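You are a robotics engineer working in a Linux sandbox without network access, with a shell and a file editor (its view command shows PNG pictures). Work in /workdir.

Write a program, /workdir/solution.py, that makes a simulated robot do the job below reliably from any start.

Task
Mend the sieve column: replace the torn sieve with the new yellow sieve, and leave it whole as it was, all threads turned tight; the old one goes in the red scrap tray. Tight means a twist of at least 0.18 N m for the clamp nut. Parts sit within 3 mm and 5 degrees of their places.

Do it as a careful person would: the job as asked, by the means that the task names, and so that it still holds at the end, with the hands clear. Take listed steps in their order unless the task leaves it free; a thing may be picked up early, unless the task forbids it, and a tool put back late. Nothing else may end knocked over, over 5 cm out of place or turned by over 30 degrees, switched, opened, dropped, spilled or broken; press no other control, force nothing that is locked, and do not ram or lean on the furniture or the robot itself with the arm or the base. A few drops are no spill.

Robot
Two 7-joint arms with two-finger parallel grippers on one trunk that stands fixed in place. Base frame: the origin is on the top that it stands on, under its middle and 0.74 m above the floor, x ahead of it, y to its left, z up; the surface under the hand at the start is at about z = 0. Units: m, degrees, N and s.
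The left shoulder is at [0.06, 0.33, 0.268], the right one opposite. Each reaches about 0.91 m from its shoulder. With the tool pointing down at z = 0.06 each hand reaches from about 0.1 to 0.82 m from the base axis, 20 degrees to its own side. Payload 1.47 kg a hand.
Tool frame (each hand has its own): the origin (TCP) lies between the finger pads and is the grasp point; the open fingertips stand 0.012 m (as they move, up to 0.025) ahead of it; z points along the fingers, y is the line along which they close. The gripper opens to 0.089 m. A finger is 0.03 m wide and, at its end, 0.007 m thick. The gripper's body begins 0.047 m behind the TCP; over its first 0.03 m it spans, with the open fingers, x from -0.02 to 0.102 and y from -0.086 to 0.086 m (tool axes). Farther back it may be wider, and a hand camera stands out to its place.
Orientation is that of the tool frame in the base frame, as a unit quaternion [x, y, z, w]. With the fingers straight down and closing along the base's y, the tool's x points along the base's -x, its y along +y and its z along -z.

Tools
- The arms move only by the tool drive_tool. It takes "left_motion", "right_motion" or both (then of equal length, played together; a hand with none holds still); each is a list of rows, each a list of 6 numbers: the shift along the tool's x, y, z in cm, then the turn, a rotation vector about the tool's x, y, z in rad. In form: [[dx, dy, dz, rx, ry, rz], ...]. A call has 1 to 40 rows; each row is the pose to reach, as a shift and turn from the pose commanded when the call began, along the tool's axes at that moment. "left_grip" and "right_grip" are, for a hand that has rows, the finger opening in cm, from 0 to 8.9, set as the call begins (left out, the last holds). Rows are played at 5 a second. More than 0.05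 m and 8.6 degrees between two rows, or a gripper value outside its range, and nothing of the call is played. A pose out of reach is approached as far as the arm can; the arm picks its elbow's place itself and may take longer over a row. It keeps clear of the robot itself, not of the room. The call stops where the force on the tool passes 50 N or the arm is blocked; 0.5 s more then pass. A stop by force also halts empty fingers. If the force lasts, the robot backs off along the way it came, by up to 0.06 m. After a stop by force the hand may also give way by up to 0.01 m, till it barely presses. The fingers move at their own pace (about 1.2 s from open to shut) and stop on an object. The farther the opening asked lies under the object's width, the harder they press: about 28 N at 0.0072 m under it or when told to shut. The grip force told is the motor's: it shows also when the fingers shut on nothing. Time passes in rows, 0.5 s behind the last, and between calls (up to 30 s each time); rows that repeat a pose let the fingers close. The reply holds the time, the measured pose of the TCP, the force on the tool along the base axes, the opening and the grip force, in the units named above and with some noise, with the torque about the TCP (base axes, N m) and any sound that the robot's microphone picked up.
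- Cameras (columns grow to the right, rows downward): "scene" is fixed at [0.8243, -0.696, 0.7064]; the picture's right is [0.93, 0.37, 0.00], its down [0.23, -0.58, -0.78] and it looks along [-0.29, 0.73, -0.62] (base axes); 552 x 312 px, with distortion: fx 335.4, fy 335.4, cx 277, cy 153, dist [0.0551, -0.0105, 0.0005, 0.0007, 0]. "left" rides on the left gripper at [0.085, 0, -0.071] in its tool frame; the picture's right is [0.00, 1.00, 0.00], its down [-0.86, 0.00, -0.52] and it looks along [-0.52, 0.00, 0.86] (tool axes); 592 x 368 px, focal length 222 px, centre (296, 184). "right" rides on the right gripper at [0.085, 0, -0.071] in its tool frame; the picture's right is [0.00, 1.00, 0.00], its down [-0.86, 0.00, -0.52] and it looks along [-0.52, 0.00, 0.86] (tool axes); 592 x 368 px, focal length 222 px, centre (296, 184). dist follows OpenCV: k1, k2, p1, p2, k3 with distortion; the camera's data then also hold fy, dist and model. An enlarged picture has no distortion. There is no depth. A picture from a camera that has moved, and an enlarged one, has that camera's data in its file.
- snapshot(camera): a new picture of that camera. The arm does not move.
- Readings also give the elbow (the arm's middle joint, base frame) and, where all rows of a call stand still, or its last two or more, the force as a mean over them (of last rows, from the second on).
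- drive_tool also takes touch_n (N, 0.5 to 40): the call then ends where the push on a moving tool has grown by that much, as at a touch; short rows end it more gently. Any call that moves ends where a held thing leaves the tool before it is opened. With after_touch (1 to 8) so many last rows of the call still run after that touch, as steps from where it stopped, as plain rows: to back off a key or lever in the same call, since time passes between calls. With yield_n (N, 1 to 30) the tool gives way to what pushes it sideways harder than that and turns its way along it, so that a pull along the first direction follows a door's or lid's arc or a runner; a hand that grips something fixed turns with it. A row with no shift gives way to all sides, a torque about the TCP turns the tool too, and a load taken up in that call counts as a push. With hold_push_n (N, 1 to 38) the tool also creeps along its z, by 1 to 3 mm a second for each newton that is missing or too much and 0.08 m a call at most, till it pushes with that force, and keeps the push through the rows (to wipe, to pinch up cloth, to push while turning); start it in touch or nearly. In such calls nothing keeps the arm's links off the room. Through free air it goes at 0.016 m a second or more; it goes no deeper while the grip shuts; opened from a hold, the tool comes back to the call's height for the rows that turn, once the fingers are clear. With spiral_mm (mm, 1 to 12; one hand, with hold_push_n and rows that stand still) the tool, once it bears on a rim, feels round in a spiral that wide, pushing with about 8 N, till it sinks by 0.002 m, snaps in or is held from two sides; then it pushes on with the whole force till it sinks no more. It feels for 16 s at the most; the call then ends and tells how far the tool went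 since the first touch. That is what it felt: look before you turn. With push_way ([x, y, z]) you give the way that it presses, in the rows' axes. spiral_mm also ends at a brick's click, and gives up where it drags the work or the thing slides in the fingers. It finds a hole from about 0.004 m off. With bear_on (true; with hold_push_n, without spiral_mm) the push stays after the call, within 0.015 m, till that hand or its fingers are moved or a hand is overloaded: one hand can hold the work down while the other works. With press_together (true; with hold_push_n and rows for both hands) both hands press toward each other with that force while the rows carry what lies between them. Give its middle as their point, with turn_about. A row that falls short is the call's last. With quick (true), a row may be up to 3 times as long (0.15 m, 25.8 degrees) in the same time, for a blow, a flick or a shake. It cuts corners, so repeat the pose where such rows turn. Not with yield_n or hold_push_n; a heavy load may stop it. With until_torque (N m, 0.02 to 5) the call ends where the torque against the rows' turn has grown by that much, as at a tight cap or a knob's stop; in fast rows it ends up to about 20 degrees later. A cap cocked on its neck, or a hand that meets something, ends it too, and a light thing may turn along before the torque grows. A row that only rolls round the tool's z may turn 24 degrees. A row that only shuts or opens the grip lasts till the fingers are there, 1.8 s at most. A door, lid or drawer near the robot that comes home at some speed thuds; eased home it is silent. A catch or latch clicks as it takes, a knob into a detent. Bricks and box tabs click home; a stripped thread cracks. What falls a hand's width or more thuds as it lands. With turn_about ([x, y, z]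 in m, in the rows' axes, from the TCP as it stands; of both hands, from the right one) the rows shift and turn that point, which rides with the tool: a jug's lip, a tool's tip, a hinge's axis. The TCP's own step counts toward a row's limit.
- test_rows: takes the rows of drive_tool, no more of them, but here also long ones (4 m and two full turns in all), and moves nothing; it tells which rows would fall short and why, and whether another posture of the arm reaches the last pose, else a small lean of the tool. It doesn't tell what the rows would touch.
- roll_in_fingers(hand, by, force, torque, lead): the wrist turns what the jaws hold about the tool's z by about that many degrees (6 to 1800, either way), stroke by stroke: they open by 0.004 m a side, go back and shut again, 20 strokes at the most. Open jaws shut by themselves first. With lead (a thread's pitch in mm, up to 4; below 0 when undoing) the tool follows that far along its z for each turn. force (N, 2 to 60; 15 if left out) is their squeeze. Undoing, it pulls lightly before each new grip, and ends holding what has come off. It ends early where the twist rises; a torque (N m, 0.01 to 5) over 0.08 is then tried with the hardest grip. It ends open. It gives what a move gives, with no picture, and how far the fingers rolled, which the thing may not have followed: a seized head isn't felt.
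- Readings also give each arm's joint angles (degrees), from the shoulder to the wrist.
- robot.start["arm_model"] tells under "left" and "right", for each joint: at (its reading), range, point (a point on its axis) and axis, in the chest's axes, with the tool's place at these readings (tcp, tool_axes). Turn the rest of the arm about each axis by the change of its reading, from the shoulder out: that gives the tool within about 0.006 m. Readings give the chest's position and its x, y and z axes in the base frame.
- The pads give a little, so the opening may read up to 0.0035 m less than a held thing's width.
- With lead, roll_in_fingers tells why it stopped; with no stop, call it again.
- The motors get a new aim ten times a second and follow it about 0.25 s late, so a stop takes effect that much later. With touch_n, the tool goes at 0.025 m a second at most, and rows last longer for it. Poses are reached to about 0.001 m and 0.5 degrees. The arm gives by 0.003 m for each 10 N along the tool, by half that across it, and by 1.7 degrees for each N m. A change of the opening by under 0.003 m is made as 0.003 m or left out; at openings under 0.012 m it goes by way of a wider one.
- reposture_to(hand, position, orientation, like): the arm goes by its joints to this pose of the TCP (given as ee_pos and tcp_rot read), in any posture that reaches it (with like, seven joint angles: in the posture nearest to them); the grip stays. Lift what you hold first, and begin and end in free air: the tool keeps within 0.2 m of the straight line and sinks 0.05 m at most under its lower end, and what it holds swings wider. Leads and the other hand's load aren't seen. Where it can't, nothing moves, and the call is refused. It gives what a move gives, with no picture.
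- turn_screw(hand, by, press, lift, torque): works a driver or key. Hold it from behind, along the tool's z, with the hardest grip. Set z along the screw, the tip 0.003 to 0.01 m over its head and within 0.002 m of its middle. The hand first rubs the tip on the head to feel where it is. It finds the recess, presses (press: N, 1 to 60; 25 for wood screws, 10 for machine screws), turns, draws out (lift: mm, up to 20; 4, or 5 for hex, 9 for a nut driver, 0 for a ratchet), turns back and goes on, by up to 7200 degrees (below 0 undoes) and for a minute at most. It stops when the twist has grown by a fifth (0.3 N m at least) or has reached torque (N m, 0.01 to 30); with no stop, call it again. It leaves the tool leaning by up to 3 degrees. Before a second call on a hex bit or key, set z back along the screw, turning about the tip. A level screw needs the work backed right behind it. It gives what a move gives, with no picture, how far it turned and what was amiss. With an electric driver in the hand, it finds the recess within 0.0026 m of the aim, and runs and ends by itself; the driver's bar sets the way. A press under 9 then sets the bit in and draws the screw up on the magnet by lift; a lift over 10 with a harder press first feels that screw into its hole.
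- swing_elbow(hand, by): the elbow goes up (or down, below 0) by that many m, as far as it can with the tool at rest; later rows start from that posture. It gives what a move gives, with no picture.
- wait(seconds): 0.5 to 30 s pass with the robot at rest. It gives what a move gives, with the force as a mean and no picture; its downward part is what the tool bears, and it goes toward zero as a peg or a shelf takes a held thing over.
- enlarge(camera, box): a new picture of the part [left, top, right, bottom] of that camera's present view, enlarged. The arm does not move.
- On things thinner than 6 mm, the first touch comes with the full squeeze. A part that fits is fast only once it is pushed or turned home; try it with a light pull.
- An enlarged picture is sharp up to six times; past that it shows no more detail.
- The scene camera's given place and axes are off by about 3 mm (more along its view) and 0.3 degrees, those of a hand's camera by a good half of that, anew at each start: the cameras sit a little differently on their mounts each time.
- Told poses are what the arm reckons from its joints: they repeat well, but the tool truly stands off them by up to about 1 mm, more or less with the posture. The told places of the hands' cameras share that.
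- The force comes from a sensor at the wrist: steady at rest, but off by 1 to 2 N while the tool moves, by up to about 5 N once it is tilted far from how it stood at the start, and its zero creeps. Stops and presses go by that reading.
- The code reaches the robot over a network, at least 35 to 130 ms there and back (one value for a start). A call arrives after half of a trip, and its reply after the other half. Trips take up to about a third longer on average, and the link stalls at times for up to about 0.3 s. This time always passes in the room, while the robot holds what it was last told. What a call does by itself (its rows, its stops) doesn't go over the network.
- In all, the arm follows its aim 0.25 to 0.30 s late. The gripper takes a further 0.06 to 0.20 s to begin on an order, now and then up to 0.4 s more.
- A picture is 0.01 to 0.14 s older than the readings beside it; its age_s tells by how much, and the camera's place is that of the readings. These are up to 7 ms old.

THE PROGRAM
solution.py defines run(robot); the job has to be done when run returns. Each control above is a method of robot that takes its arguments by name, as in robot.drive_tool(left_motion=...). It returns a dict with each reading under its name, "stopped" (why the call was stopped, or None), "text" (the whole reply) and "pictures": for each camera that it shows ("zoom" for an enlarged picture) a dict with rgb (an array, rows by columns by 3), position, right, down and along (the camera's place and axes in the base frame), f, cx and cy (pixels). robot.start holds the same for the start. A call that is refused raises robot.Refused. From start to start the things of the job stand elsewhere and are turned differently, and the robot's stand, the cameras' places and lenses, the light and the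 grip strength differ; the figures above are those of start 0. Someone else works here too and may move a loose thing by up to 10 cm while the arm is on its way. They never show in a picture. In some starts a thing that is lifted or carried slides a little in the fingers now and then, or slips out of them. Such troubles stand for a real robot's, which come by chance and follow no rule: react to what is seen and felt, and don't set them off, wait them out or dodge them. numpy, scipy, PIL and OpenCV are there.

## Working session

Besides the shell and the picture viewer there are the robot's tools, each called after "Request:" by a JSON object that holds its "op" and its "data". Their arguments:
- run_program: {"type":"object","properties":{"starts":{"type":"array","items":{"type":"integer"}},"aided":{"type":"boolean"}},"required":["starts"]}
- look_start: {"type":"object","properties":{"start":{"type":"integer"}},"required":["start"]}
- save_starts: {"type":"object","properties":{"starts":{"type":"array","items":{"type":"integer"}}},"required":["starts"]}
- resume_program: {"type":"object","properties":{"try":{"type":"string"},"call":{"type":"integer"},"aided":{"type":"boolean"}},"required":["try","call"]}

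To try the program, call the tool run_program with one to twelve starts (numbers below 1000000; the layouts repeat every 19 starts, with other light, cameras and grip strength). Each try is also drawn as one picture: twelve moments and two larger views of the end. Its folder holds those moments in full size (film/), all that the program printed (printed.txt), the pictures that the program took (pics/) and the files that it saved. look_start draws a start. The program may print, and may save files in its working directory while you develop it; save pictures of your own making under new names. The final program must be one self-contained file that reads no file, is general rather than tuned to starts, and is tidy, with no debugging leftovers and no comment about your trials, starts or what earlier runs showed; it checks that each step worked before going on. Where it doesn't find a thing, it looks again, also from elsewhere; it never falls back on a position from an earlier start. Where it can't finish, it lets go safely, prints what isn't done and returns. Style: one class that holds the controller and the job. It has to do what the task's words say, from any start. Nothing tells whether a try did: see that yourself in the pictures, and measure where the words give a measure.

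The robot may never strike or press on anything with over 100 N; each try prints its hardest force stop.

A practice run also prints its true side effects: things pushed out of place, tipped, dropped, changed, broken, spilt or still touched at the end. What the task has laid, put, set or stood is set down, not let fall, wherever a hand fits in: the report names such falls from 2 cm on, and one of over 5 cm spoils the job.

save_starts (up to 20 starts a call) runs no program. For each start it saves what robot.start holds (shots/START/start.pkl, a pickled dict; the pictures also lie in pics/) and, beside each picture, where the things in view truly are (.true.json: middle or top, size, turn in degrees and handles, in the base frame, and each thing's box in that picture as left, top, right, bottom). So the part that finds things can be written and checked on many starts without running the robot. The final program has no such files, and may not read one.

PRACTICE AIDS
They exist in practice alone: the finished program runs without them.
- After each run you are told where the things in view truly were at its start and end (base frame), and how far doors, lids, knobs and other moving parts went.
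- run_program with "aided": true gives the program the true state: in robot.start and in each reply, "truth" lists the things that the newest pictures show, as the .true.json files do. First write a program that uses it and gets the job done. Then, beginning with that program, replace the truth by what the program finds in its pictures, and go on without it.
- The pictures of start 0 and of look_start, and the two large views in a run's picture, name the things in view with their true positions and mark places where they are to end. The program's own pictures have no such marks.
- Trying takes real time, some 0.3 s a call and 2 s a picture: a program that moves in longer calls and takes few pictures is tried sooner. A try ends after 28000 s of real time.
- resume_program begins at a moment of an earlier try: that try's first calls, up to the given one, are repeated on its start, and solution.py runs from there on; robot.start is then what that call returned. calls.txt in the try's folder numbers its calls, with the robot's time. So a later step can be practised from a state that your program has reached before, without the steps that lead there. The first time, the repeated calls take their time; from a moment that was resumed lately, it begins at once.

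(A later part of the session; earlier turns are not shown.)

```bash
cd /workdir && wc -l p1.py p2.py p9.py mock.py && cat p1.py
```

```text
  485 p1.py
 1079 p2.py
   74 p9.py
  139 mock.py
 1777 total
"""Mends the sieve column: takes the clamp apart, swaps the torn sieve, builds it up again."""
from collections import namedtuple
from itertools import product
from types import SimpleNamespace

import cv2
import numpy as np
from scipy import ndimage
from scipy.spatial.transform import Rotation

norm = np.linalg.norm
AHEAD, ACROSS, UP = np.eye(3)
FINEST = .0009                             # the last search width of an edge fit
MOUNT_ERROR = [.002] * 3 + [.004] * 3      # how far a hand camera may sit off its told pose


# ---------------------------------------------------------------- poses (4 x 4 matrices)

def pose(position=(0, 0, 0), yaw=0.):
    T = np.eye(4)
    T[:3, :3] = Rotation.from_euler('z', yaw, degrees=True).as_matrix()
    T[:3, 3] = position
    return T


def turned(axis, degrees):
    T = np.eye(4)
    T[:3, :3] = Rotation.from_rotvec(np.radians(degrees) * np.array(axis, float)).as_matrix()
    return T


def small_move(d):
    """The pose of a shift d[:3] and a rotation vector d[3:]."""
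    T = np.eye(4)
    T[:3, :3] = cv2.Rodrigues(np.array(d[3:6], float))[0]
    T[:3, 3] = d[:3]
    return T


def shifted(T, by):
    moved = T.copy()
    moved[:3, 3] += by
    return moved


def inverse(T):
    inv = np.eye(4)
    inv[:3, :3] = T[:3, :3].T
    inv[:3, 3] = -T[:3, :3].T @ T[:3, 3]
    return inv


def apply(T, points):
    return np.asarray(points) @ T[:3, :3].T + T[:3, 3]


def heading(v):
    return np.degrees(np.arctan2(v[1], v[0]))


def wrap(degrees, period=360.):
    return (degrees + period / 2) % period - period / 2


def tilt(T):
    return np.degrees(np.arccos(np.clip(T[2, 2], -1, 1)))


def angle_between(A, B):
    return np.degrees(np.arccos(np.clip((np.trace(A[:3, :3].T @ B[:3, :3]) - 1) / 2, -1, 1)))


def swing(a, b):
    """The rotation vector of the shortest turn from direction a to direction b."""
    axis = np.cross(a, b)
    return axis / (norm(axis) + 1e-12) * np.arctan2(norm(axis), a @ b)


def levelled(T, up=UP):
    """The pose turned the shortest way till its z points up."""
    return shifted(small_move(np.r_[0, 0, 0, swing(T[:3, 2], up)]) @ shifted(T, -T[:3, 3]), T[:3, 3])


def pointing_down(position, yaw, lean=(0, 0, 0)):
    """A tool pose whose camera looks toward `yaw`, leaned by a rotation vector."""
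    return shifted(small_move(np.r_[0, 0, 0, lean]) @ pose(yaw=yaw) @ np.diag([-1., 1, -1, 1]), position)


def tool_yaw(T):
    return heading(-levelled(T, -UP)[:3, 0])


# ---------------------------------------------------------------- shapes (lists of solids)

Solid = namedtuple('Solid', 'centre half bore sharp', defaults=[True])


def box(x, y, z):
    low, high = np.array([x, y, z], float).T
    return Solid((low + high) / 2, (high - low) / 2, None)


def tube(radius, low, high, bore=0., x=0.):
    return Solid(np.array([x, 0., (low + high) / 2]), np.array([radius, radius, (high - low) / 2]), bore)


def ring(radius, z, x=0.):
    """A circular edge with no body."""
    return tube(radius, z, z, radius, x)


def filler(*sizes):
    """A tube that takes up room but shows no edges."""
    return tube(*sizes)._replace(sharp=False)


def moved(shape, by):
    return [s._replace(centre=s.centre + by) for s in shape]


def skin(shape, spacing=.006):
    """Points all over the shape, for clearance checks."""
    return np.vstack([outline([s], s.centre + (1, 0, 0), spacing)[0] for s in shape])


def gripper(opening):
    """The hand in the tool frame: the two fingers first, then the body, the camera and the wrist."""
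    tip = fingertip(opening)
    half = opening / 2
    fingers = [box((-.016, .016), sorted((side * half, side * (half + thick))), (tip - back, tip - front))
               for thick, front, back in ((.007, 0, .016), (.013, .016, .055)) for side in (-1, 1)]
    links = [box((-.016, .016), sorted((side * half, side * (half + .042))), (-.075, tip - .05))
             for side in (-1, 1)]
    return fingers + links + [box((-.02, .02), (-.05, .05), (-.08, -.047)),
                              box((-.06, .04), (-.045, .045), (-.25, -.08)),
                              box((.068, .105), (-.021, .021), (-.105, -.058)),
                              box((.04, .09), (-.021, .021), (-.14, -.085))]


def fingertip(opening):
    """How far the fingertips stand ahead of the TCP."""
    return float(np.interp(opening, (.028, .045, .06, .075, .089), (.025, .024, .021, .017, .012)))


def chord(p, d, radius):
    """Where the rays p + t d enter and leave an endless cylinder about z."""
    a = np.maximum((d[:, :2] ** 2).sum(1), 1e-12)
    b = (p[:, :2] * d[:, :2]).sum(1) / a
    square = b * b - ((p[:, :2] ** 2).sum(1) - radius ** 2) / a
    root = np.where(square > 0, np.sqrt(np.abs(square)), -1e3)
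    return -b - root, -b + root


def hidden(shape, points, eye, grow):
    """Which points the shape, grown by so much, hides from the eye."""
    d = eye - points
    d[np.abs(d) < 1e-9] = 1e-9
    hit = np.zeros(len(points), bool)
    for s in shape:
        half = s.half + grow
        if s.half[2] == 0 or half.min() <= 0:
            continue
        p = points - s.centre
        t0, t1 = (-half - p) / d, (half - p) / d
        near, far = np.minimum(t0, t1).max(1).clip(0), np.maximum(t0, t1).min(1).clip(max=1)
        if s.bore is not None:
            enter, leave = chord(p, d, half[0])
            near, far = np.maximum(near, enter), np.minimum(far, leave)
        if s.bore:
            enter, leave = chord(p, d, s.bore - grow)
            far = np.where((enter <= near) & (leave >= far), -1, far)
        hit |= near < far
    return hit


def distance(shape, points):
    """The distance of each point from the shape, below zero inside it."""
    best = np.full(len(points), np.inf)
    for s in shape:
        p = np.abs(points - s.centre)
        if s.bore is None:
            q = p - s.half
        else:
            r = np.hypot(p[:, 0], p[:, 1])
            q = np.c_[np.maximum(r - s.half[0], s.bore - r if s.bore else -1), p[:, 2] - s.half[2]]
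        best = np.minimum(best, norm(q.clip(0), axis=1) + q.max(1).clip(max=0))
    return best


def outline(shape, eye, spacing=.002):
    """Points on the shape's edges and on its contours as seen from the eye, with their tangents."""
    points, tangents = [], []

    def line(a, b):
        n = int(np.clip(norm(b - a) / spacing, 2, 60))
        points.append(a + np.outer((np.arange(n) + .5) / n, b - a))
        tangents.append(np.tile((b - a) / norm(b - a), (n, 1)))

    for s in shape:
        if s.bore is None:
            for along, u, v in product(range(3), (-1, 1), (-1, 1)):
                line(*(s.centre + s.half * np.roll((end, u, v), along) for end in (-1, 1)))
            continue
        for r, z in product(sorted({s.half[0], s.bore} - {0}), sorted({-s.half[2], s.half[2]})):
            a = np.linspace(0, 2 * np.pi, int(np.clip(2 * np.pi * r / spacing, 20, 90)), endpoint=False)
            points.append(s.centre + np.c_[r * np.cos(a), r * np.sin(a), np.full(len(a), z)])
            tangents.append(np.c_[-np.sin(a), np.cos(a), 0 * a])
        to_eye = (eye - s.centre)[:2]
        if s.half[2] > 0 and norm(to_eye) > s.half[0]:
            for a in np.arctan2(to_eye[1], to_eye[0]) + np.arccos(s.half[0] / norm(to_eye)) * np.array([-1, 1]):
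                side = s.centre + s.half[0] * np.array([np.cos(a), np.sin(a), 0])
                line(side - s.half[2] * UP, side + s.half[2] * UP)
    return np.vstack(points), np.vstack(tangents)


ROD = .066          # half the distance between the rods
ROD_TIP = .183
BASE = [box((-.09, .09), (-.048, .048), (0, .01)), tube(.035, .01, .014)] \
    + [tube(.03, z, z + .024) for z in (.02, .044)] + [tube(.03, .068, .092, .0285)] \
    + [s for x in (-ROD, ROD) for s in (tube(.0034, .016, .152, x=x), tube(.008, .152, .159, x=x),
                                        tube(.004, .159, .1813, x=x), ring(.003, ROD_TIP, x))]
SIEVE = [tube(.03, .006, .03, .0285), ring(.0285, .0076), ring(.026, 0)] + [ring(.0245, z) for z in (0, .0025, .0076)] \
    + [filler(.0287, .004, .0076, .0245), filler(.026, 0, .004, .0245), filler(.0247, .0018, .0025)]
COVER = [tube(.028, 0, .005), tube(.0298, .005, .0085), tube(.013, .0085, .022), ring(.012, .023)]
BAR = [box((-.0818, .0818), (-.0119, .0119), (0, .01))] \
    + [ring(.0056, z, x) for x in (-ROD, ROD) for z in (0, .01)]
NUT = [tube(.008, 0, .009), tube(.0138, .009, .02), ring(.0131, .021), ring(.0042, .021), ring(.0042, 0)]
TRAY = [box((-.07, .07), y, (0, .03)) for y in ((-.07, -.066), (.066, .07))] \
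    + [box(x, (-.07, .07), (0, .03)) for x in ((-.07, -.066), (.066, .07))]


# ---------------------------------------------------------------- pictures

def make_view(picture, camera, mount, blockers):
    """A picture with its camera model; blockers are the (shape, pose) pairs that may hide things in it."""
    told = np.eye(4)
    u, _, vt = np.linalg.svd(np.array([picture['right'], picture['down'], picture['along']], float).T)
    told[:3, :3], told[:3, 3] = u @ vt, picture['position']
    rgb = np.asarray(picture['rgb'], np.float32)
    return SimpleNamespace(
        camera=camera, told=told, T=told @ small_move(mount), blockers=blockers, rgb=rgb, blurs={}, masks={}, open=None,
        f=np.array([picture['f'], picture.get('fy', picture['f'])]), dist=picture.get('dist'),
        centre=np.array([picture['cx'], picture['cy']]) - .5, size=np.array(rgb.shape[1::-1]))


def to_pixels(view, local):
    """Pixel places of points given in the camera's frame."""
    xy = local[..., :2] / np.maximum(local[..., 2:], 1e-3)
    if view.dist is not None:
        k1, k2, p1, p2, k3 = view.dist
        x, y = np.moveaxis(xy.clip(-1.3, 1.3), -1, 0)
        r = x * x + y * y
        radial = 1 + r * (k1 + r * (k2 + r * k3))
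        xy = np.stack([x * radial + 2 * p1 * x * y + p2 * (r + 2 * x * x),
                       y * radial + 2 * p2 * x * y + p1 * (r + 2 * y * y)], -1)
    return xy * view.f + view.centre


def project(view, points):
    return to_pixels(view, apply(inverse(view.T), points))


def in_sight(view, points, pixels, border=2):
    seen = ((pixels > border) & (pixels < view.size - 1 - border)).all(-1)
    for shape, T in view.blockers:
        back = inverse(T)
        seen[seen] = ~hidden(shape, apply(back, points[seen]), apply(back, view.T[:3, 3]), .001)
    return seen


def lookup(image, pixels):
    """The image's values at these pixel places, interpolated."""
    flat = pixels.reshape(-1, 2).clip(-1e4, 1e4).astype(np.float32)
    grid = np.pad(flat, ((0, -len(flat) % 1024 or 1024), (0, 0))).reshape(-1, 1024, 2)
    values = cv2.remap(image, grid, None, cv2.INTER_LINEAR, borderMode=cv2.BORDER_REPLICATE)
    return values.reshape(grid.size // 2, -1)[:len(flat)].reshape(pixels.shape[:-1] + image.shape[2:])


def blurred(view, pixels):
    """The picture on a logarithmic scale, which brings out dark edges, blurred by about so much."""
    level = max(0, round(np.log2(pixels / .6)))
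    if level not in view.blurs:
        view.blurs[level] = cv2.GaussianBlur(np.log(view.rgb + 30), (0, 0), .6 * 2 ** level)
    return view.blurs[level]


def visible_edges(view, shape, T, spacing=.002):
    """The shape's edge points that the view shows: in its own frame, as pixels, and their normals."""
    eye = apply(inverse(T), view.T[:3, 3])
    points, tangents = outline([s for s in shape if s.sharp], eye, spacing)
    world = apply(T, points)
    pixels = project(view, world)
    along = project(view, apply(T, points + 1e-4 * tangents)) - pixels
    along /= norm(along, axis=1, keepdims=True) + 1e-12
    seen = in_sight(view, world, pixels) & ~hidden(shape, points, eye, -.0002)
    return points[seen], pixels[seen], np.c_[-along[:, 1], along[:, 0]][seen]


def match_edges(view, shape, T, reach):
    """Looks up to `reach` metres across each edge of the shape for the picture's edge there."""
    points, pixels, normals = visible_edges(view, shape, T)
    if len(points) < 4:
        return None
    scale = view.f[0] / apply(inverse(view.T) @ T, points)[:, 2]
    step = np.maximum(reach * scale / 8, .35)
    across = np.outer(step, np.arange(-9, 10))[:, :, None, None] * normals[:, None, None]
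    sideways = np.outer(np.maximum(step, .8), (-1.5, 0, 1.5))[:, None, :, None] * normals[:, None, None, ::-1] * (1, -1)
    profile = lookup(blurred(view, .7 * np.median(step)), pixels[:, None, None] + across + sideways).mean(2)
    contrast = np.sqrt(((profile[:, 2:] - profile[:, :-2]) ** 2).mean(2)) / np.minimum(step, 1)[:, None]
    before, middle, after = contrast[:, :-2], contrast[:, 1:-1], contrast[:, 2:]
    offsets = np.arange(-7, 8)
    merit = ((middle >= before) & (middle > after)) * middle / (middle + .15) * np.exp(-offsets ** 2 / 50)
    pick = np.arange(len(points)), merit.argmax(1)
    fine = (after - before)[pick] / (2 * (2 * middle - before - after)[pick] + 1e-9)
    offset = (offsets[pick[1]] + fine.clip(-.5, .5)) * step
    strength = np.clip((middle[pick] * (merit[pick] > 0) - .03) / .09, 0, 1)
    return SimpleNamespace(view=view, points=points, normals=normals, found=pixels + offset[:, None] * normals,
                           strength=strength, scale=scale, off=np.abs(offset))


def fit(views, shape, T, freedom, reach=.004, mount=None, pivot=None):
    """Moves the shape till its edges lie on those of the pictures.

    `freedom` tells how far it may be off along and about the axes of `pivot` (m, rad), by default the base
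    axes at the shape. With `mount`, the error of the camera's mount is fitted too. Returns the pose, the share
    of the edges that were found, and the mount.
    """
    spread = np.r_[freedom, MOUNT_ERROR if mount is not None else np.zeros(6)]
    free = np.flatnonzero(spread)
    state = np.r_[np.zeros(6), mount if mount is not None else np.zeros(6)]
    pivot = pose(T[:3, 3]) if pivot is None else pivot

    def placed(x):
        return pivot @ small_move(x) @ inverse(pivot) @ T

    def misses(x, matches):
        at = placed(x)
        cameras = (m.view.T if mount is None else m.view.told @ small_move(x[6:]) for m in matches)
        return np.concatenate([((to_pixels(m.view, apply(inverse(camera) @ at, m.points)) - m.found)
                                * m.normals).sum(1) for m, camera in zip(matches, cameras)])

    reaches = [reach] + [reach * .6 ** i for i in range(12) if reach * .6 ** i > FINEST] + [FINEST] * 2
    for now in reaches:
        matches = [m for m in (match_edges(v, shape, placed(state), now) for v in views) if m]
        if not matches:
            return T, 0., mount
        strength, scale = (np.concatenate([getattr(m, key) for m in matches]) for key in ('strength', 'scale'))
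        noise = np.hypot(.3, scale * now / 6)
        miss = misses(state, matches) / noise
        slopes = np.array([(misses(state + 1e-6 * np.eye(12)[i], matches) / noise - miss) / 1e-6 for i in free]).T
        change = np.zeros(len(free))
        for _ in range(5):
            weight = .2 * strength / (1 + (miss + slopes @ change) ** 2 / 2)
            change = -np.linalg.solve((slopes.T * weight) @ slopes + np.diag(spread[free] ** -2.),
                                      (slopes.T * weight) @ miss + state[free] / spread[free] ** 2)
        state[free] += change
        if mount is not None:
            for view in views:
                view.T = view.told @ small_move(state[6:])
    close = np.abs(misses(state, matches)) < np.hypot(.9, scale * .0005)
    return placed(state), float((strength * close).sum() / (len(close) + 4)), state[6:]


def edge_support(view, shape, T, shifts, blur):
    """How well the picture's edges, give or take `blur` metres, bear the shape out at each shift from T."""
    bare = SimpleNamespace(**{**vars(view), 'blockers': []})
    points, _, normals = visible_edges(bare, shape, T, .006)
    if len(points) < 10:
        return np.zeros(len(shifts))
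    every = len(points) // 70 + 1
    world, normals = apply(T, points[::every]), normals[::every]
    span = max(1., blur * view.f[0] / norm(T[:3, 3] - view.T[:3, 3]))
    pixels = project(view, world + shifts[:, None])
    image = blurred(view, .7 * span)
    across, along = (norm(lookup(image, pixels + span * n) - lookup(image, pixels - span * n), axis=-1)
                     for n in (normals, normals[:, ::-1] * (1, -1)))
    support = np.clip(across - 1.5 * along - .03, 0, None)
    return (support / (support + .12) * (lookup(open_pixels(view), pixels) > .5)).mean(1)


def open_pixels(view):
    """The picture's mask of what no known thing covers."""
    if view.open is None:
        view.open = np.ones(view.size[::-1], np.float32)
        for shape, T in view.blockers:
            for s in shape:
                local = apply(inverse(view.T) @ T, skin([s._replace(half=s.half + .001)], .01))
                if (local[:, 2] > .01).sum() > 3:
                    corners = to_pixels(view, local[local[:, 2] > .01]).clip(-3000, 3000).astype(np.int32)
                    cv2.fillConvexPoly(view.open, cv2.convexHull(corners), 0)
        view.open[[0, -1]] = view.open[:, [0, -1]] = 0
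    return view.open


def unexplained(view, things):
    """The view with the edges of the known things masked out."""
    marks = np.zeros(view.size[::-1], np.uint8)
    for thing in things:
        columns, rows = visible_edges(view, thing.shape, thing.T, .001)[1].round().astype(int).T
        marks[rows, columns] = 1
    return SimpleNamespace(**{**vars(view), 'open': open_pixels(view) * (1 - cv2.dilate(marks, np.ones((4, 4))))})


def colour_mask(view, colour):
    if colour not in view.masks:
        r, g, b = np.moveaxis(cv2.GaussianBlur(view.rgb, (0, 0), .8) + 6, 2, 0)
        view.masks[colour] = {'red': (r > 1.7 * g) & (r > 1.7 * b),
                              'yellow': (np.minimum(r, g) > 1.9 * b) & (r < 1.45 * g) & (g < 1.25 * r),
                              'green': (g > 1.4 * r) & (g > 1.15 * b),
                              'blue': (b > 1.6 * r) & (b > 1.15 * g)}[colour].astype(np.float32)
        view.masks[colour][[0, -1]] = view.masks[colour][:, [0, -1]] = 0
    return view.masks[colour]


def colour_share(view, colour, points):
    """The share of the points (last axis but one) that show the colour."""
    return lookup(colour_mask(view, colour), project(view, points)).mean(-1)


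def grid(x, y, step):
    """Points on the table between these limits, as an array of rows (x) by columns (y) by 3."""
    return np.stack(np.meshgrid(np.arange(*x, step), np.arange(*y, step), [0.], indexing='ij'), -1)[:, :, 0]


def block(half, step):
    """Points that fill a box of these half sizes about the origin."""
    return step * np.array(list(product(*(range(-int(h / step), int(h / step) + 1) for h in half))), float)


def circle(radius, z, count=12):
    a = np.linspace(0, 2 * np.pi, count, endpoint=False)
    return np.c_[radius * np.cos(a), radius * np.sin(a), np.full(count, z)]


def column_chance(view, places):
    """How much each place looks like the foot of the column, by the colours of its bands."""
    toward = (view.T[:3, 3] - places) * (1, 1, 0)
    toward /= norm(toward, axis=-1, keepdims=True)
    wall = np.stack([places + .03 * apply(pose(yaw=a), toward) for a in (-55, -25, 0, 25, 55)], -2)
    shares = [colour_share(view, colour, wall + z * UP)
              for colour, z in (('blue', .056), ('green', .08), ('yellow', .104), ('red', .128))]
    return np.mean(shares, 0) * (np.minimum(shares[0], shares[1]) > .05)


def patch_chance(view, colour, places, inner, outer, z):
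    """How much each place looks like the middle of a patch of that colour and size."""
    inside = np.vstack([circle(inner * share, z) for share in (.5, 1)])
    return (colour_share(view, colour, places[..., None, :] + inside)
            - colour_share(view, colour, places[..., None, :] + circle(outer, z, 24)))


def painted(views, colour, T):
    """The share of a sieve's wall, as far as the views show it, that has the colour."""
    wall = np.vstack([circle(radius, z, 36) for radius in (.0283, .0302) for z in (.012, .02, .027)])
    shown = []
    for view in views:
        pixels = project(view, apply(T, wall))
        seen = in_sight(view, apply(T, wall), pixels) & ~hidden(SIEVE, wall, apply(inverse(T), view.T[:3, 3]), 0)
        shown += list(lookup(colour_mask(view, colour), pixels[seen]))
    return sum(shown) / (len(shown) + 1)


def label_votes(view, T):
    """For each degree round a sieve's wall: above zero where the view shows the label, below where it shows paint."""
    eye = apply(inverse(T), view.T[:3, 3])
    wall = apply(T, np.stack([circle(.0301, z, 360) for z in (.027, .0125, .0145, .0195, .0215)]))
    pixels = project(view, wall)
    rgb = lookup(cv2.GaussianBlur(view.rgb, (0, 0), 1), pixels)
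    paint = 1 - rgb.min(-1) / (rgb.max(-1) + 5)
    seen = in_sight(view, wall, pixels).all(0) & (np.abs(wrap(np.arange(360) - heading(eye))) < 48)
    return seen * (paint[0] > .25) * (np.clip(1 - paint[1:].mean(0) / paint[0], .2, .8) - .5) / .3


def slope(image):
    """How steeply the picture changes at each pixel."""
    return np.sqrt(sum((np.atleast_3d(cv2.Sobel(image, -1, *way)) ** 2).mean(2) for way in ((1, 0), (0, 1)))) / 8


def plain_ground(view, places):
    """Which of the places on the table the view shows with nothing on or before them."""
    soft = blurred(view, 2.4)
    plain = (slope(blurred(view, 1.2)) < .016) & (slope(soft[..., 2] - soft[..., 0]) < .004) & (open_pixels(view) > .5)
    plain = cv2.erode(plain.astype(np.float32), np.ones((3, 3)))
    seen = (lookup(plain, project(view, places)) > .5) & (norm(places - view.T[:3, 3], axis=-1) < .62)
    return ndimage.binary_erosion(seen, iterations=2)
```

```bash
cd /workdir && sed -n 1,420p p2.py
```

```text
# ---------------------------------------------------------------- the robot and the job

SIDES = {'right': -1, 'left': 1}
SHOULDERS = {hand: np.array([.06, side * .33, .268]) for hand, side in SIDES.items()}
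REST = {hand: np.array([.33, side * .42, .34]) for hand, side in SIDES.items()}
WINDING = (30, 330)     # the tool's yaw against the arm's bearing, as far as the wrist turns
LEAN = (-35, 60)        # how far the tool may lean near the table, with its camera down or up
PITCH = .00125          # of the rods' thread
THREAD = .0084          # how far a nut rises till it is free
TORQUE = .45            # the twist that the nuts are tightened with
LABEL = 29              # half the angle that a sieve's label spans
CELL = .004
TABLE = grid((.1, .8), (-.64, .64), CELL)


# Upright, a part is gripped `width` wide with the fingertips `tip` above its foot; on its way down it meets the
# clamp `entry` above its seat and comes to rest `rest` above it. Fallen, it lies at one of the tilts `lies`, is
# gripped `girth` wide at `waist` above its foot, and may be let go at the tilts `stages` on its way back up.
KINDS = {'nut': dict(shape=NUT, width=.0276, tip=.003, entry=.014, rest=.008,
                     lies=(0, 57, 90, 180), girth=.0276, waist=.0145, stages=(0, 57, 90, 105, 180)),
         'bar': dict(shape=BAR, width=.0238, tip=.002, entry=.024, rest=0,
                     lies=(0,), girth=.0238, waist=.005, stages=(0,)),
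         'cover': dict(shape=COVER, width=.026, tip=.0105, entry=.005, rest=0,
                       lies=(0, 141, 180), girth=.0596, waist=.0065, stages=(0, 25, 50, 135, 180)),
         'sieve': dict(shape=SIEVE, width=.06, tip=.0085, entry=.006, rest=0,
                       lies=(0, 90, 180), girth=.06, waist=.018, stages=(0, 20, 40, 90, 105, 180))}


def make_thing(name, shape, **more):
    return SimpleNamespace(name=name, shape=shape, skin=skin(shape), T=None, lost=True, **more)


def make_part(name, kind, seat, colour=None):
    """A loose part whose seat is given in the clamp's frame."""
    return make_thing(name, kind=kind, colour=colour, seat=pose(seat), seated=False, screwed=kind == 'nut',
                      label_known=False, fell=False, **KINDS[kind])


def heights(part, T=None):
    """The heights of the part's lowest and highest point."""
    z = apply(part.T if T is None else T, part.skin)[:, 2]
    return z.min(), z.max()


def middle(part, T=None):
    return apply(part.T if T is None else T, part.skin[:, 2].max() / 2 * UP)


def lying(part, pitch, yaw):
    """The pose in which the part, tipped toward `yaw`, touches the ground with its middle over the origin."""
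    T = pose(yaw=yaw) @ turned(ACROSS, pitch)
    return shifted(T, -middle(part, T) * (1, 1, 0) - heights(part, T)[0] * UP)


def attitudes(part, pitches, yaws):
    return [lying(part, pitch, yaw) for pitch in pitches for yaw in (yaws if pitch % 180 or part.kind == 'bar' else [0])]


class SieveJob:
    """Drives the robot, one hand at a time, and keeps track of where the things are.

    A step that doesn't go as it should raises RuntimeError; the hand then lets go, looks again and retries.
    """

    def __init__(self, robot):
        self.robot = robot
        self.reading = robot.start
        self.hand = 'left'
        self.aims = {hand: self.tool(hand) for hand in SHOULDERS}
        self.lenses = {hand: make_view(robot.start['pictures'][hand], hand, np.zeros(6), []) for hand in SHOULDERS}
        self.cameras = {hand: inverse(self.aims[hand]) @ lens.told for hand, lens in self.lenses.items()}
        self.mounts = {}
        self.load = self.hold = None
        self.table = np.zeros(TABLE.shape[:2], bool)
        self.ground = self.table.copy()
        self.tall_distance = np.ones(self.table.shape, np.float32)

        self.clamp = make_thing('clamp', BASE)
        self.tray = make_thing('scrap tray', TRAY)
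        self.nuts = [make_part('clamp nut', 'nut', (x, 0, .169)) for x in (-ROD, ROD)]
        self.bar = make_part('clamp bar', 'bar', (0, 0, .159))
        self.cover = make_part('sieve cover', 'cover', (0, 0, .135))
        self.red = make_part('red sieve', 'sieve', (0, 0, .11), 'red')
        self.torn = make_part('torn sieve', 'sieve', (0, 0, .086), 'yellow')
        self.new = make_part('yellow sieve', 'sieve', (0, 0, .086), 'yellow')
        self.parts = [self.new, self.torn, self.red, self.cover, self.bar] + self.nuts

    # ------------------------------------------------------------ readings and calls

    def call(self, control, **arguments):
        try:
            self.reading = getattr(self.robot, control)(**arguments)
        except self.robot.Refused as refusal:
            raise RuntimeError(f'{control} was refused: {refusal}')
        if self.load:
            self.load.T = self.tool() @ self.hold
        return self.reading['stopped'] or ''

    def tool(self, hand=None):
        hand = hand or self.hand
        T = pose(self.reading[f'{hand}_ee_pos'])
        T[:3, :3] = Rotation.from_quat(self.reading[f'{hand}_tcp_rot']).as_matrix()
        return T

    def opening(self, hand=None):
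        return self.reading[f'{hand or self.hand}_opening']

    @property
    def aim(self):
        """The pose that the working hand was last told."""
        return self.aims[self.hand]

    @aim.setter
    def aim(self, T):
        self.aims[self.hand] = T

    def things(self, *but):
        return [t for t in [self.clamp, self.tray] + self.parts if not t.lost and not any(t is b for b in but)]

    # ------------------------------------------------------------ reach and clearance

    def bearing(self, position, hand=None):
        return heading(position - SHOULDERS[hand or self.hand])

    def winding(self, T):
        return (tool_yaw(T) - self.bearing(T[:3, 3])) % 360

    def reach_left(self, T, hand=None):
        """How much farther the arm could stretch at this tool pose."""
        arm = T[:3, 3] - .247 * T[:3, 2] - SHOULDERS[hand or self.hand]
        along = arm @ T[:3, 2]
        return .645 - np.hypot(along, norm(arm - along * T[:3, 2]) - .076)

    def reachable(self, T):
        return self.reach_left(T) > 0 and WINDING[0] <= self.winding(T) <= WINDING[1]

    def spare_reach(self, hand, *positions):
        return min(self.reach_left(pointing_down(p, 0), hand) for p in positions)

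    def forearm(self, T):
        """Points round the wrist and the end of the forearm."""
        wrist = T[:3, 3] - .247 * T[:3, 2]
        way = SHOULDERS[self.hand] + .25 * UP - wrist
        return np.vstack([wrist + along * way / norm(way) + block((.045,) * 3, .045) for along in (.03, .12)])

    def clearance(self, poses, opening, but=None, hold=None, floor=-.001):
        """The least gap between the hand at these poses, with `but` held at `hold`, and the other things."""
        shape = gripper(opening)
        points = skin(shape, .009)
        if hold is not None:
            points = np.vstack([points, apply(hold, but.skin)])
        world = np.vstack([apply(T, points) for T in poses] + [self.forearm(T) for T in poses if tilt(T) < 160])
        if world[:, 2].min() < floor:
            return -.1
        low = world[world[:, 2] < .28]
        gap = .006 + .2 * lookup(self.tall_distance, (low[:, 1::-1] - TABLE[0, 0, 1::-1]) / CELL).min(initial=1)
        for thing in self.things(but):
            local = apply(inverse(thing.T), world)
            near = local[((local > thing.skin.min(0) - .03) & (local < thing.skin.max(0) + .03)).all(1)]
            gap = min(gap, distance(thing.shape, near).min(initial=1))
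            outer = apply(thing.T, thing.skin)
            seen = np.vstack([apply(inverse(T), outer) for T in poses])
            gap = min(gap, distance(shape, seen[(seen[:, 2] < .05) & (np.abs(seen[:, :2]) < .13).all(1)]).min(initial=1))
        return gap

    @staticmethod
    def cheapest(options, gap_of, least=.001):
        """Of (cost, option) pairs, the option that is best once a narrow gap is added to its cost."""
        best, best_cost = None, np.inf
        for cost, option in sorted(options, key=lambda pair: pair[0])[:400]:
            if cost >= best_cost:
                break
            gap = gap_of(option)
            cost += 60 * max(0, .012 - gap)
            if gap > least and cost < best_cost:
                best, best_cost = option, cost
        return best

    # ------------------------------------------------------------ moving

    def line(self, start, goal, step=.04):
        """Tool poses from start to goal; the wrist takes the way round that it has room for."""
        windings = self.winding(start), self.winding(goal)
        turn = windings[1] - windings[0] + wrap(self.bearing(goal[:3, 3]) - self.bearing(start[:3, 3]))
        if abs(wrap(turn)) < 10:
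            turn = wrap(turn)
        first, last = (np.r_[T[:3, 3], swing(-UP, T[:3, 2])] for T in (start, goal))
        angle = np.hypot(turn, np.degrees(norm(last[3:] - first[3:])))
        count = int(max(norm(last[:3] - first[:3]) / step, angle / 8)) + 1
        yaw = tool_yaw(start)
        return [pointing_down((first + share * (last - first))[:3], yaw + share * turn,
                              (first + share * (last - first))[3:]) for share in np.arange(1, count + 1) / count]

    def rows(self, path):
        rows, turn = [], np.zeros(3)
        for T in path:
            step = inverse(self.aim) @ T
            vector = Rotation.from_matrix(step[:3, :3]).as_rotvec()
            turn = vector * (1 - 2 * np.pi / norm(vector)) if norm(vector - turn) > np.pi else vector
            rows.append(np.r_[100 * step[:3, 3], turn].round(6).tolist())
        return {f'{self.hand}_motion': rows}

    def drive(self, path, grip=None, **options):
        """Plays the poses. Returns whether a touch or a twist that was asked for ended the move."""
        if grip is not None:
            options[f'{self.hand}_grip'] = 100 * grip
        for first in range(0, len(path), 40):
            stretch = path[first:first + 40]
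            stopped = self.call('drive_tool', **self.rows(stretch), **options)
            if not stopped:
                self.aim = stretch[-1]
            elif "row's line" in stopped:
                way = stretch[-1][:3, 3] - self.aim[:3, 3]
                self.aim = shifted(self.aim, way * (way @ (self.tool() - self.aim)[:3, 3]) / (way @ way + 1e-12))
                return True
            else:
                self.aim = self.tool()
                if 'torque grew' in stopped:
                    return True
                if 'left the tool' in stopped and self.load:
                    self.lose_load()
                raise RuntimeError(stopped)
            if self.load and self.opening() < .004:
                self.lose_load()
        return False

    def glide(self, goal, step=.02, touch=None):
        """Moves straight; with `touch`, only till the push has grown by so much."""
        return self.drive(self.line(self.aim, goal, step), **({'touch_n': touch} if touch else {}))

    def roll(self, degrees, advance=0., grip=None, **options):
        """Sets the fingers, then turns about the tool's z and advances along it."""
        count = int(abs(degrees) / 23.9) + 1
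        path = [self.aim @ pose(advance * share * UP, degrees * share) for share in np.arange(1, count + 1) / count]
        return self.drive([self.aim] * (5 if grip is not None else 0) + path, grip, **options)

    def set_fingers(self, opening):
        self.drive([self.aim] * 5, opening)

    def route(self, start, goal, opening, part=None, hold=None):
        """The corners of a way up, across and down, no higher than the things on it ask for."""
        def gap_of(corners):
            across = corners[:1] + self.line(*corners, .01)
            if min(self.reach_left(T) for T in across) < -.012:
                return -1
            return self.clearance(across, opening, part, hold, .009) - .004

        lowest = min(start[2, 3], goal[2, 3])
        corners = self.cheapest([(height - lowest, [shifted(T, max(0, height - T[2, 3]) * UP) for T in (start, goal)])
                                 for height in np.arange(lowest, max(lowest + .01, .38), .02)], gap_of, -.02)
        if corners is None:
            raise RuntimeError('there is no clear way for the hand')
        return [start] + corners + [goal]

    def along(self, corners, step):
        return [T for a, b in zip(corners, corners[1:]) if np.abs(a - b).max() > 1e-6 for T in self.line(a, b, step)]

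    def travel(self, goal, opening=None):
        corners = self.route(self.aim, goal, max(self.opening(), opening or 0), self.load, self.hold)
        self.drive(self.along(corners, .025 if self.load else .04) + [goal], opening)
        for _ in range(2):
            if norm((self.tool() - goal)[:3, 3]) < .0018 and angle_between(self.tool(), goal) < .7:
                return
            self.aim = self.tool()
            self.drive(self.line(self.aim, goal) + [goal])
        if norm((self.tool() - goal)[:3, 3]) > .006:
            raise RuntimeError('the hand fell short of its goal')

    def withdraw(self):
        side = SIDES[self.hand]
        if norm(self.aim[:3, 3] - REST[self.hand]) > .01:
            winding = np.clip(self.winding(self.aim), 180 - side * 60 - 80, 180 - side * 60 + 80)
            self.travel(pointing_down(REST[self.hand], self.bearing(REST[self.hand]) + winding))

    def use(self, hand):
        if hand != self.hand:
            self.withdraw()
            self.hand = hand

    # ------------------------------------------------------------ looking

    def view_of(self, picture, camera):
        hands = [(gripper(self.opening(hand))[:7 if hand == camera else None], self.tool(hand)) for hand in SHOULDERS]
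        return make_view(picture, camera, self.mounts.get(camera, np.zeros(6)), hands)

    def snapshot(self, camera=None):
        camera = camera or self.hand
        return self.view_of(self.robot.snapshot(camera=camera)['pictures'][camera], camera)

    def close_ups(self, points, radius):
        """Enlarged pictures by the working hand of those of the points that it has in view."""
        lens, views = self.lenses[self.hand], []
        for local in apply(inverse(self.tool() @ self.cameras[self.hand]), points):
            centre = to_pixels(lens, local)
            if local[2] < .02 or (centre < 0).any() or (centre > lens.size).any():
                continue
            half = np.clip(radius * lens.f[0] * norm(local) / local[2] ** 2, 31, lens.size[1] / 2) * lens.size / lens.size[1]
            centre = centre.clip(half, lens.size - half)
            box_ = np.r_[centre - half, centre + half].round().astype(int).tolist()
            views.append(self.view_of(self.robot.enlarge(camera=self.hand, box=box_)['pictures']['zoom'], self.hand))
        return views

    def past(self, views, *seen):
        """The views, knowing that all things but these may stand in the way."""
        others = [(thing.shape, thing.T) for thing in self.things(*seen)]
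        return [SimpleNamespace(**{**vars(view), 'blockers': view.blockers + others, 'open': None}) for view in views]

    def pictures_of(self, part):
        if part.kind == 'bar':
            return [self.snapshot()] + self.close_ups(apply(part.T, [(-ROD, 0, .01), (ROD, 0, .01)]), .022)
        low, high = part.skin.min(0), part.skin.max(0)
        return self.close_ups(apply(part.T, [(low + high) / 2]), .012 + high[0])

    def pictures_of_clamp(self):
        return [self.snapshot()] + self.close_ups(apply(self.clamp.T, [(-ROD, 0, .175), (ROD, 0, .175)]), .022)

    def hover_over(self, point, yaws=None, back=0., above=.04, opening=None):
        """Brings the hand over a point, or `back` short of it, clear of everything and with the point in sight."""
        yaws = tool_yaw(self.aim) + np.arange(0, 360, 15) if yaws is None else yaws
        others = [thing for thing in self.things() if distance(thing.shape, apply(inverse(thing.T), [point]))[0] > .007]
        options = []
        for yaw, rise, short in product(yaws, (0, .02, .05, .09, .14, .2), (0, .045, .09)):
            T = pointing_down(point + (above + rise) * UP - short * pose(yaw=yaw)[:3, 0], yaw)
            if self.reachable(T):
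                options.append((abs(self.winding(T) - self.winding(self.aim)) / 500 + 4 * abs(short - back)
                                + T[2, 3] + abs(T[2, 3] - self.aim[2, 3]) / 2, T))

        def gap_of(T):
            sight = np.array([point, (T @ self.cameras[self.hand])[:3, 3]])
            blind = any(hidden(thing.shape, local[:1], local[1], .006)[0]
                        for thing in others for local in [apply(inverse(thing.T), sight)])
            return min(self.clearance([T], max(self.opening(), opening or 0)), .002 if blind else 1)

        goal = self.cheapest(options, gap_of)
        if goal is None:
            raise RuntimeError('the camera finds no place to look from')
        self.travel(goal, opening)

    # ------------------------------------------------------------ finding the things

    def place_clamp(self, T):
        for part in self.parts:
            if part.seated:
                part.T = T @ inverse(self.clamp.T) @ part.T
        self.clamp.T, self.clamp.lost = T, False

    def assembly(self):
        """The clamp with what sits on it: as one shape, and as a list of things."""
        seated = [part for part in self.parts if part.seated]
        shapes = [moved(part.shape, (inverse(self.clamp.T) @ part.T)[:3, 3]) for part in seated]
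        return sum(shapes, BASE), [self.clamp] + seated

    @staticmethod
    def best_turn(views, shape, position, yaws, radius):
        """The pose near a position at which the pictures' edges bear the shape out best."""
        shifts = grid((-radius, radius + 1e-6), (-radius, radius + 1e-6), .004).reshape(-1, 3)
        support = np.array([sum(edge_support(view, shape, pose(position, yaw), shifts, .004) for view in views)
                            for yaw in yaws])
        yaw, shift = np.unravel_index(support.argmax(), support.shape)
        return pose(position + shifts[shift], yaws[yaw])

    @staticmethod
    def likeliest(chance, least):
        return TABLE.reshape(-1, 3)[chance.argmax()] if chance.max() > least else None

    def find_clamp(self, views):
        place = self.likeliest(sum(column_chance(view, TABLE) for view in views), .3)
        if place is None:
            return False
        shape, members = self.assembly()
        views = self.past(views, *members)
        T = self.best_turn(views, shape, place, heading(self.clamp.T[:3, 0]) + np.arange(-90, 90, 4), .012)
        T, quality, _ = fit([v for v in views if v.camera != 'scene'], shape, T, [.01, .01, 0, 0, 0, .1], .006)
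        if quality > .35:
            self.place_clamp(T)
        return quality > .35

    def find_tray(self, views):
        views = self.past(views, self.tray)
        place = self.likeliest(sum(patch_chance(view, 'red', TABLE, .055, .11, .02) for view in views), .6)
        if place is None:
            return False
        T = self.best_turn(views, TRAY, place, np.arange(0, 90, 5), .024)
        self.tray.T, self.tray.lost = fit(views, TRAY, T, [.01, .01, 0, 0, 0, .1], .006)[0], False
        return True

    def find_new_sieve(self, views):
        place = self.likeliest(sum(patch_chance(view, 'yellow', TABLE, .027, .05, .025)
                                   * (lookup(open_pixels(view), project(view, TABLE + .02 * UP)) > .5)
                                   for view in self.past(views, self.new)), .4)
        if place is not None:
            self.new.T, self.new.lost = pose(place + .004 * UP), False
        return place is not None

    def map_ground(self, views):
        """Marks the bare table round the clamp, all level ground, and what stands between that and the robot."""
        def near(thing, gap):
            return (distance(thing.shape, apply(inverse(thing.T), TABLE.reshape(-1, 3) + .008 * UP)) < gap
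                    ).reshape(self.table.shape)

        for view in self.past(views):
            patches = ndimage.label(plain_ground(view, TABLE))[0]
            for known, seeds in ((self.table, near(self.clamp, .04)), (self.ground, near(self.new, .05))):
                votes = np.bincount(patches[seeds | known], minlength=patches.max() + 1)
                known |= (patches > 0) & (votes[patches] > 60)
        self.ground |= self.table | (norm(TABLE - self.tray.T[:3, 3], axis=-1) < .07)
        for thing in self.things():
            self.ground |= near(thing, .03)
        before_ground = np.logical_or.accumulate(self.ground[::-1])[::-1]
        tall = ndimage.binary_opening(before_ground & ~self.ground, iterations=7)
        self.tall_distance = (CELL * (ndimage.distance_transform_edt(~tall) - ndimage.distance_transform_edt(tall))
                              ).astype(np.float32)

    def survey(self):
        """Finds the column, the tray and the new sieve, and maps the table."""
        self.clamp.T = pose(yaw=90)
        for part in self.parts[1:]:
            part.T, part.seated, part.label_known = self.clamp.T @ part.seat, True, True
```

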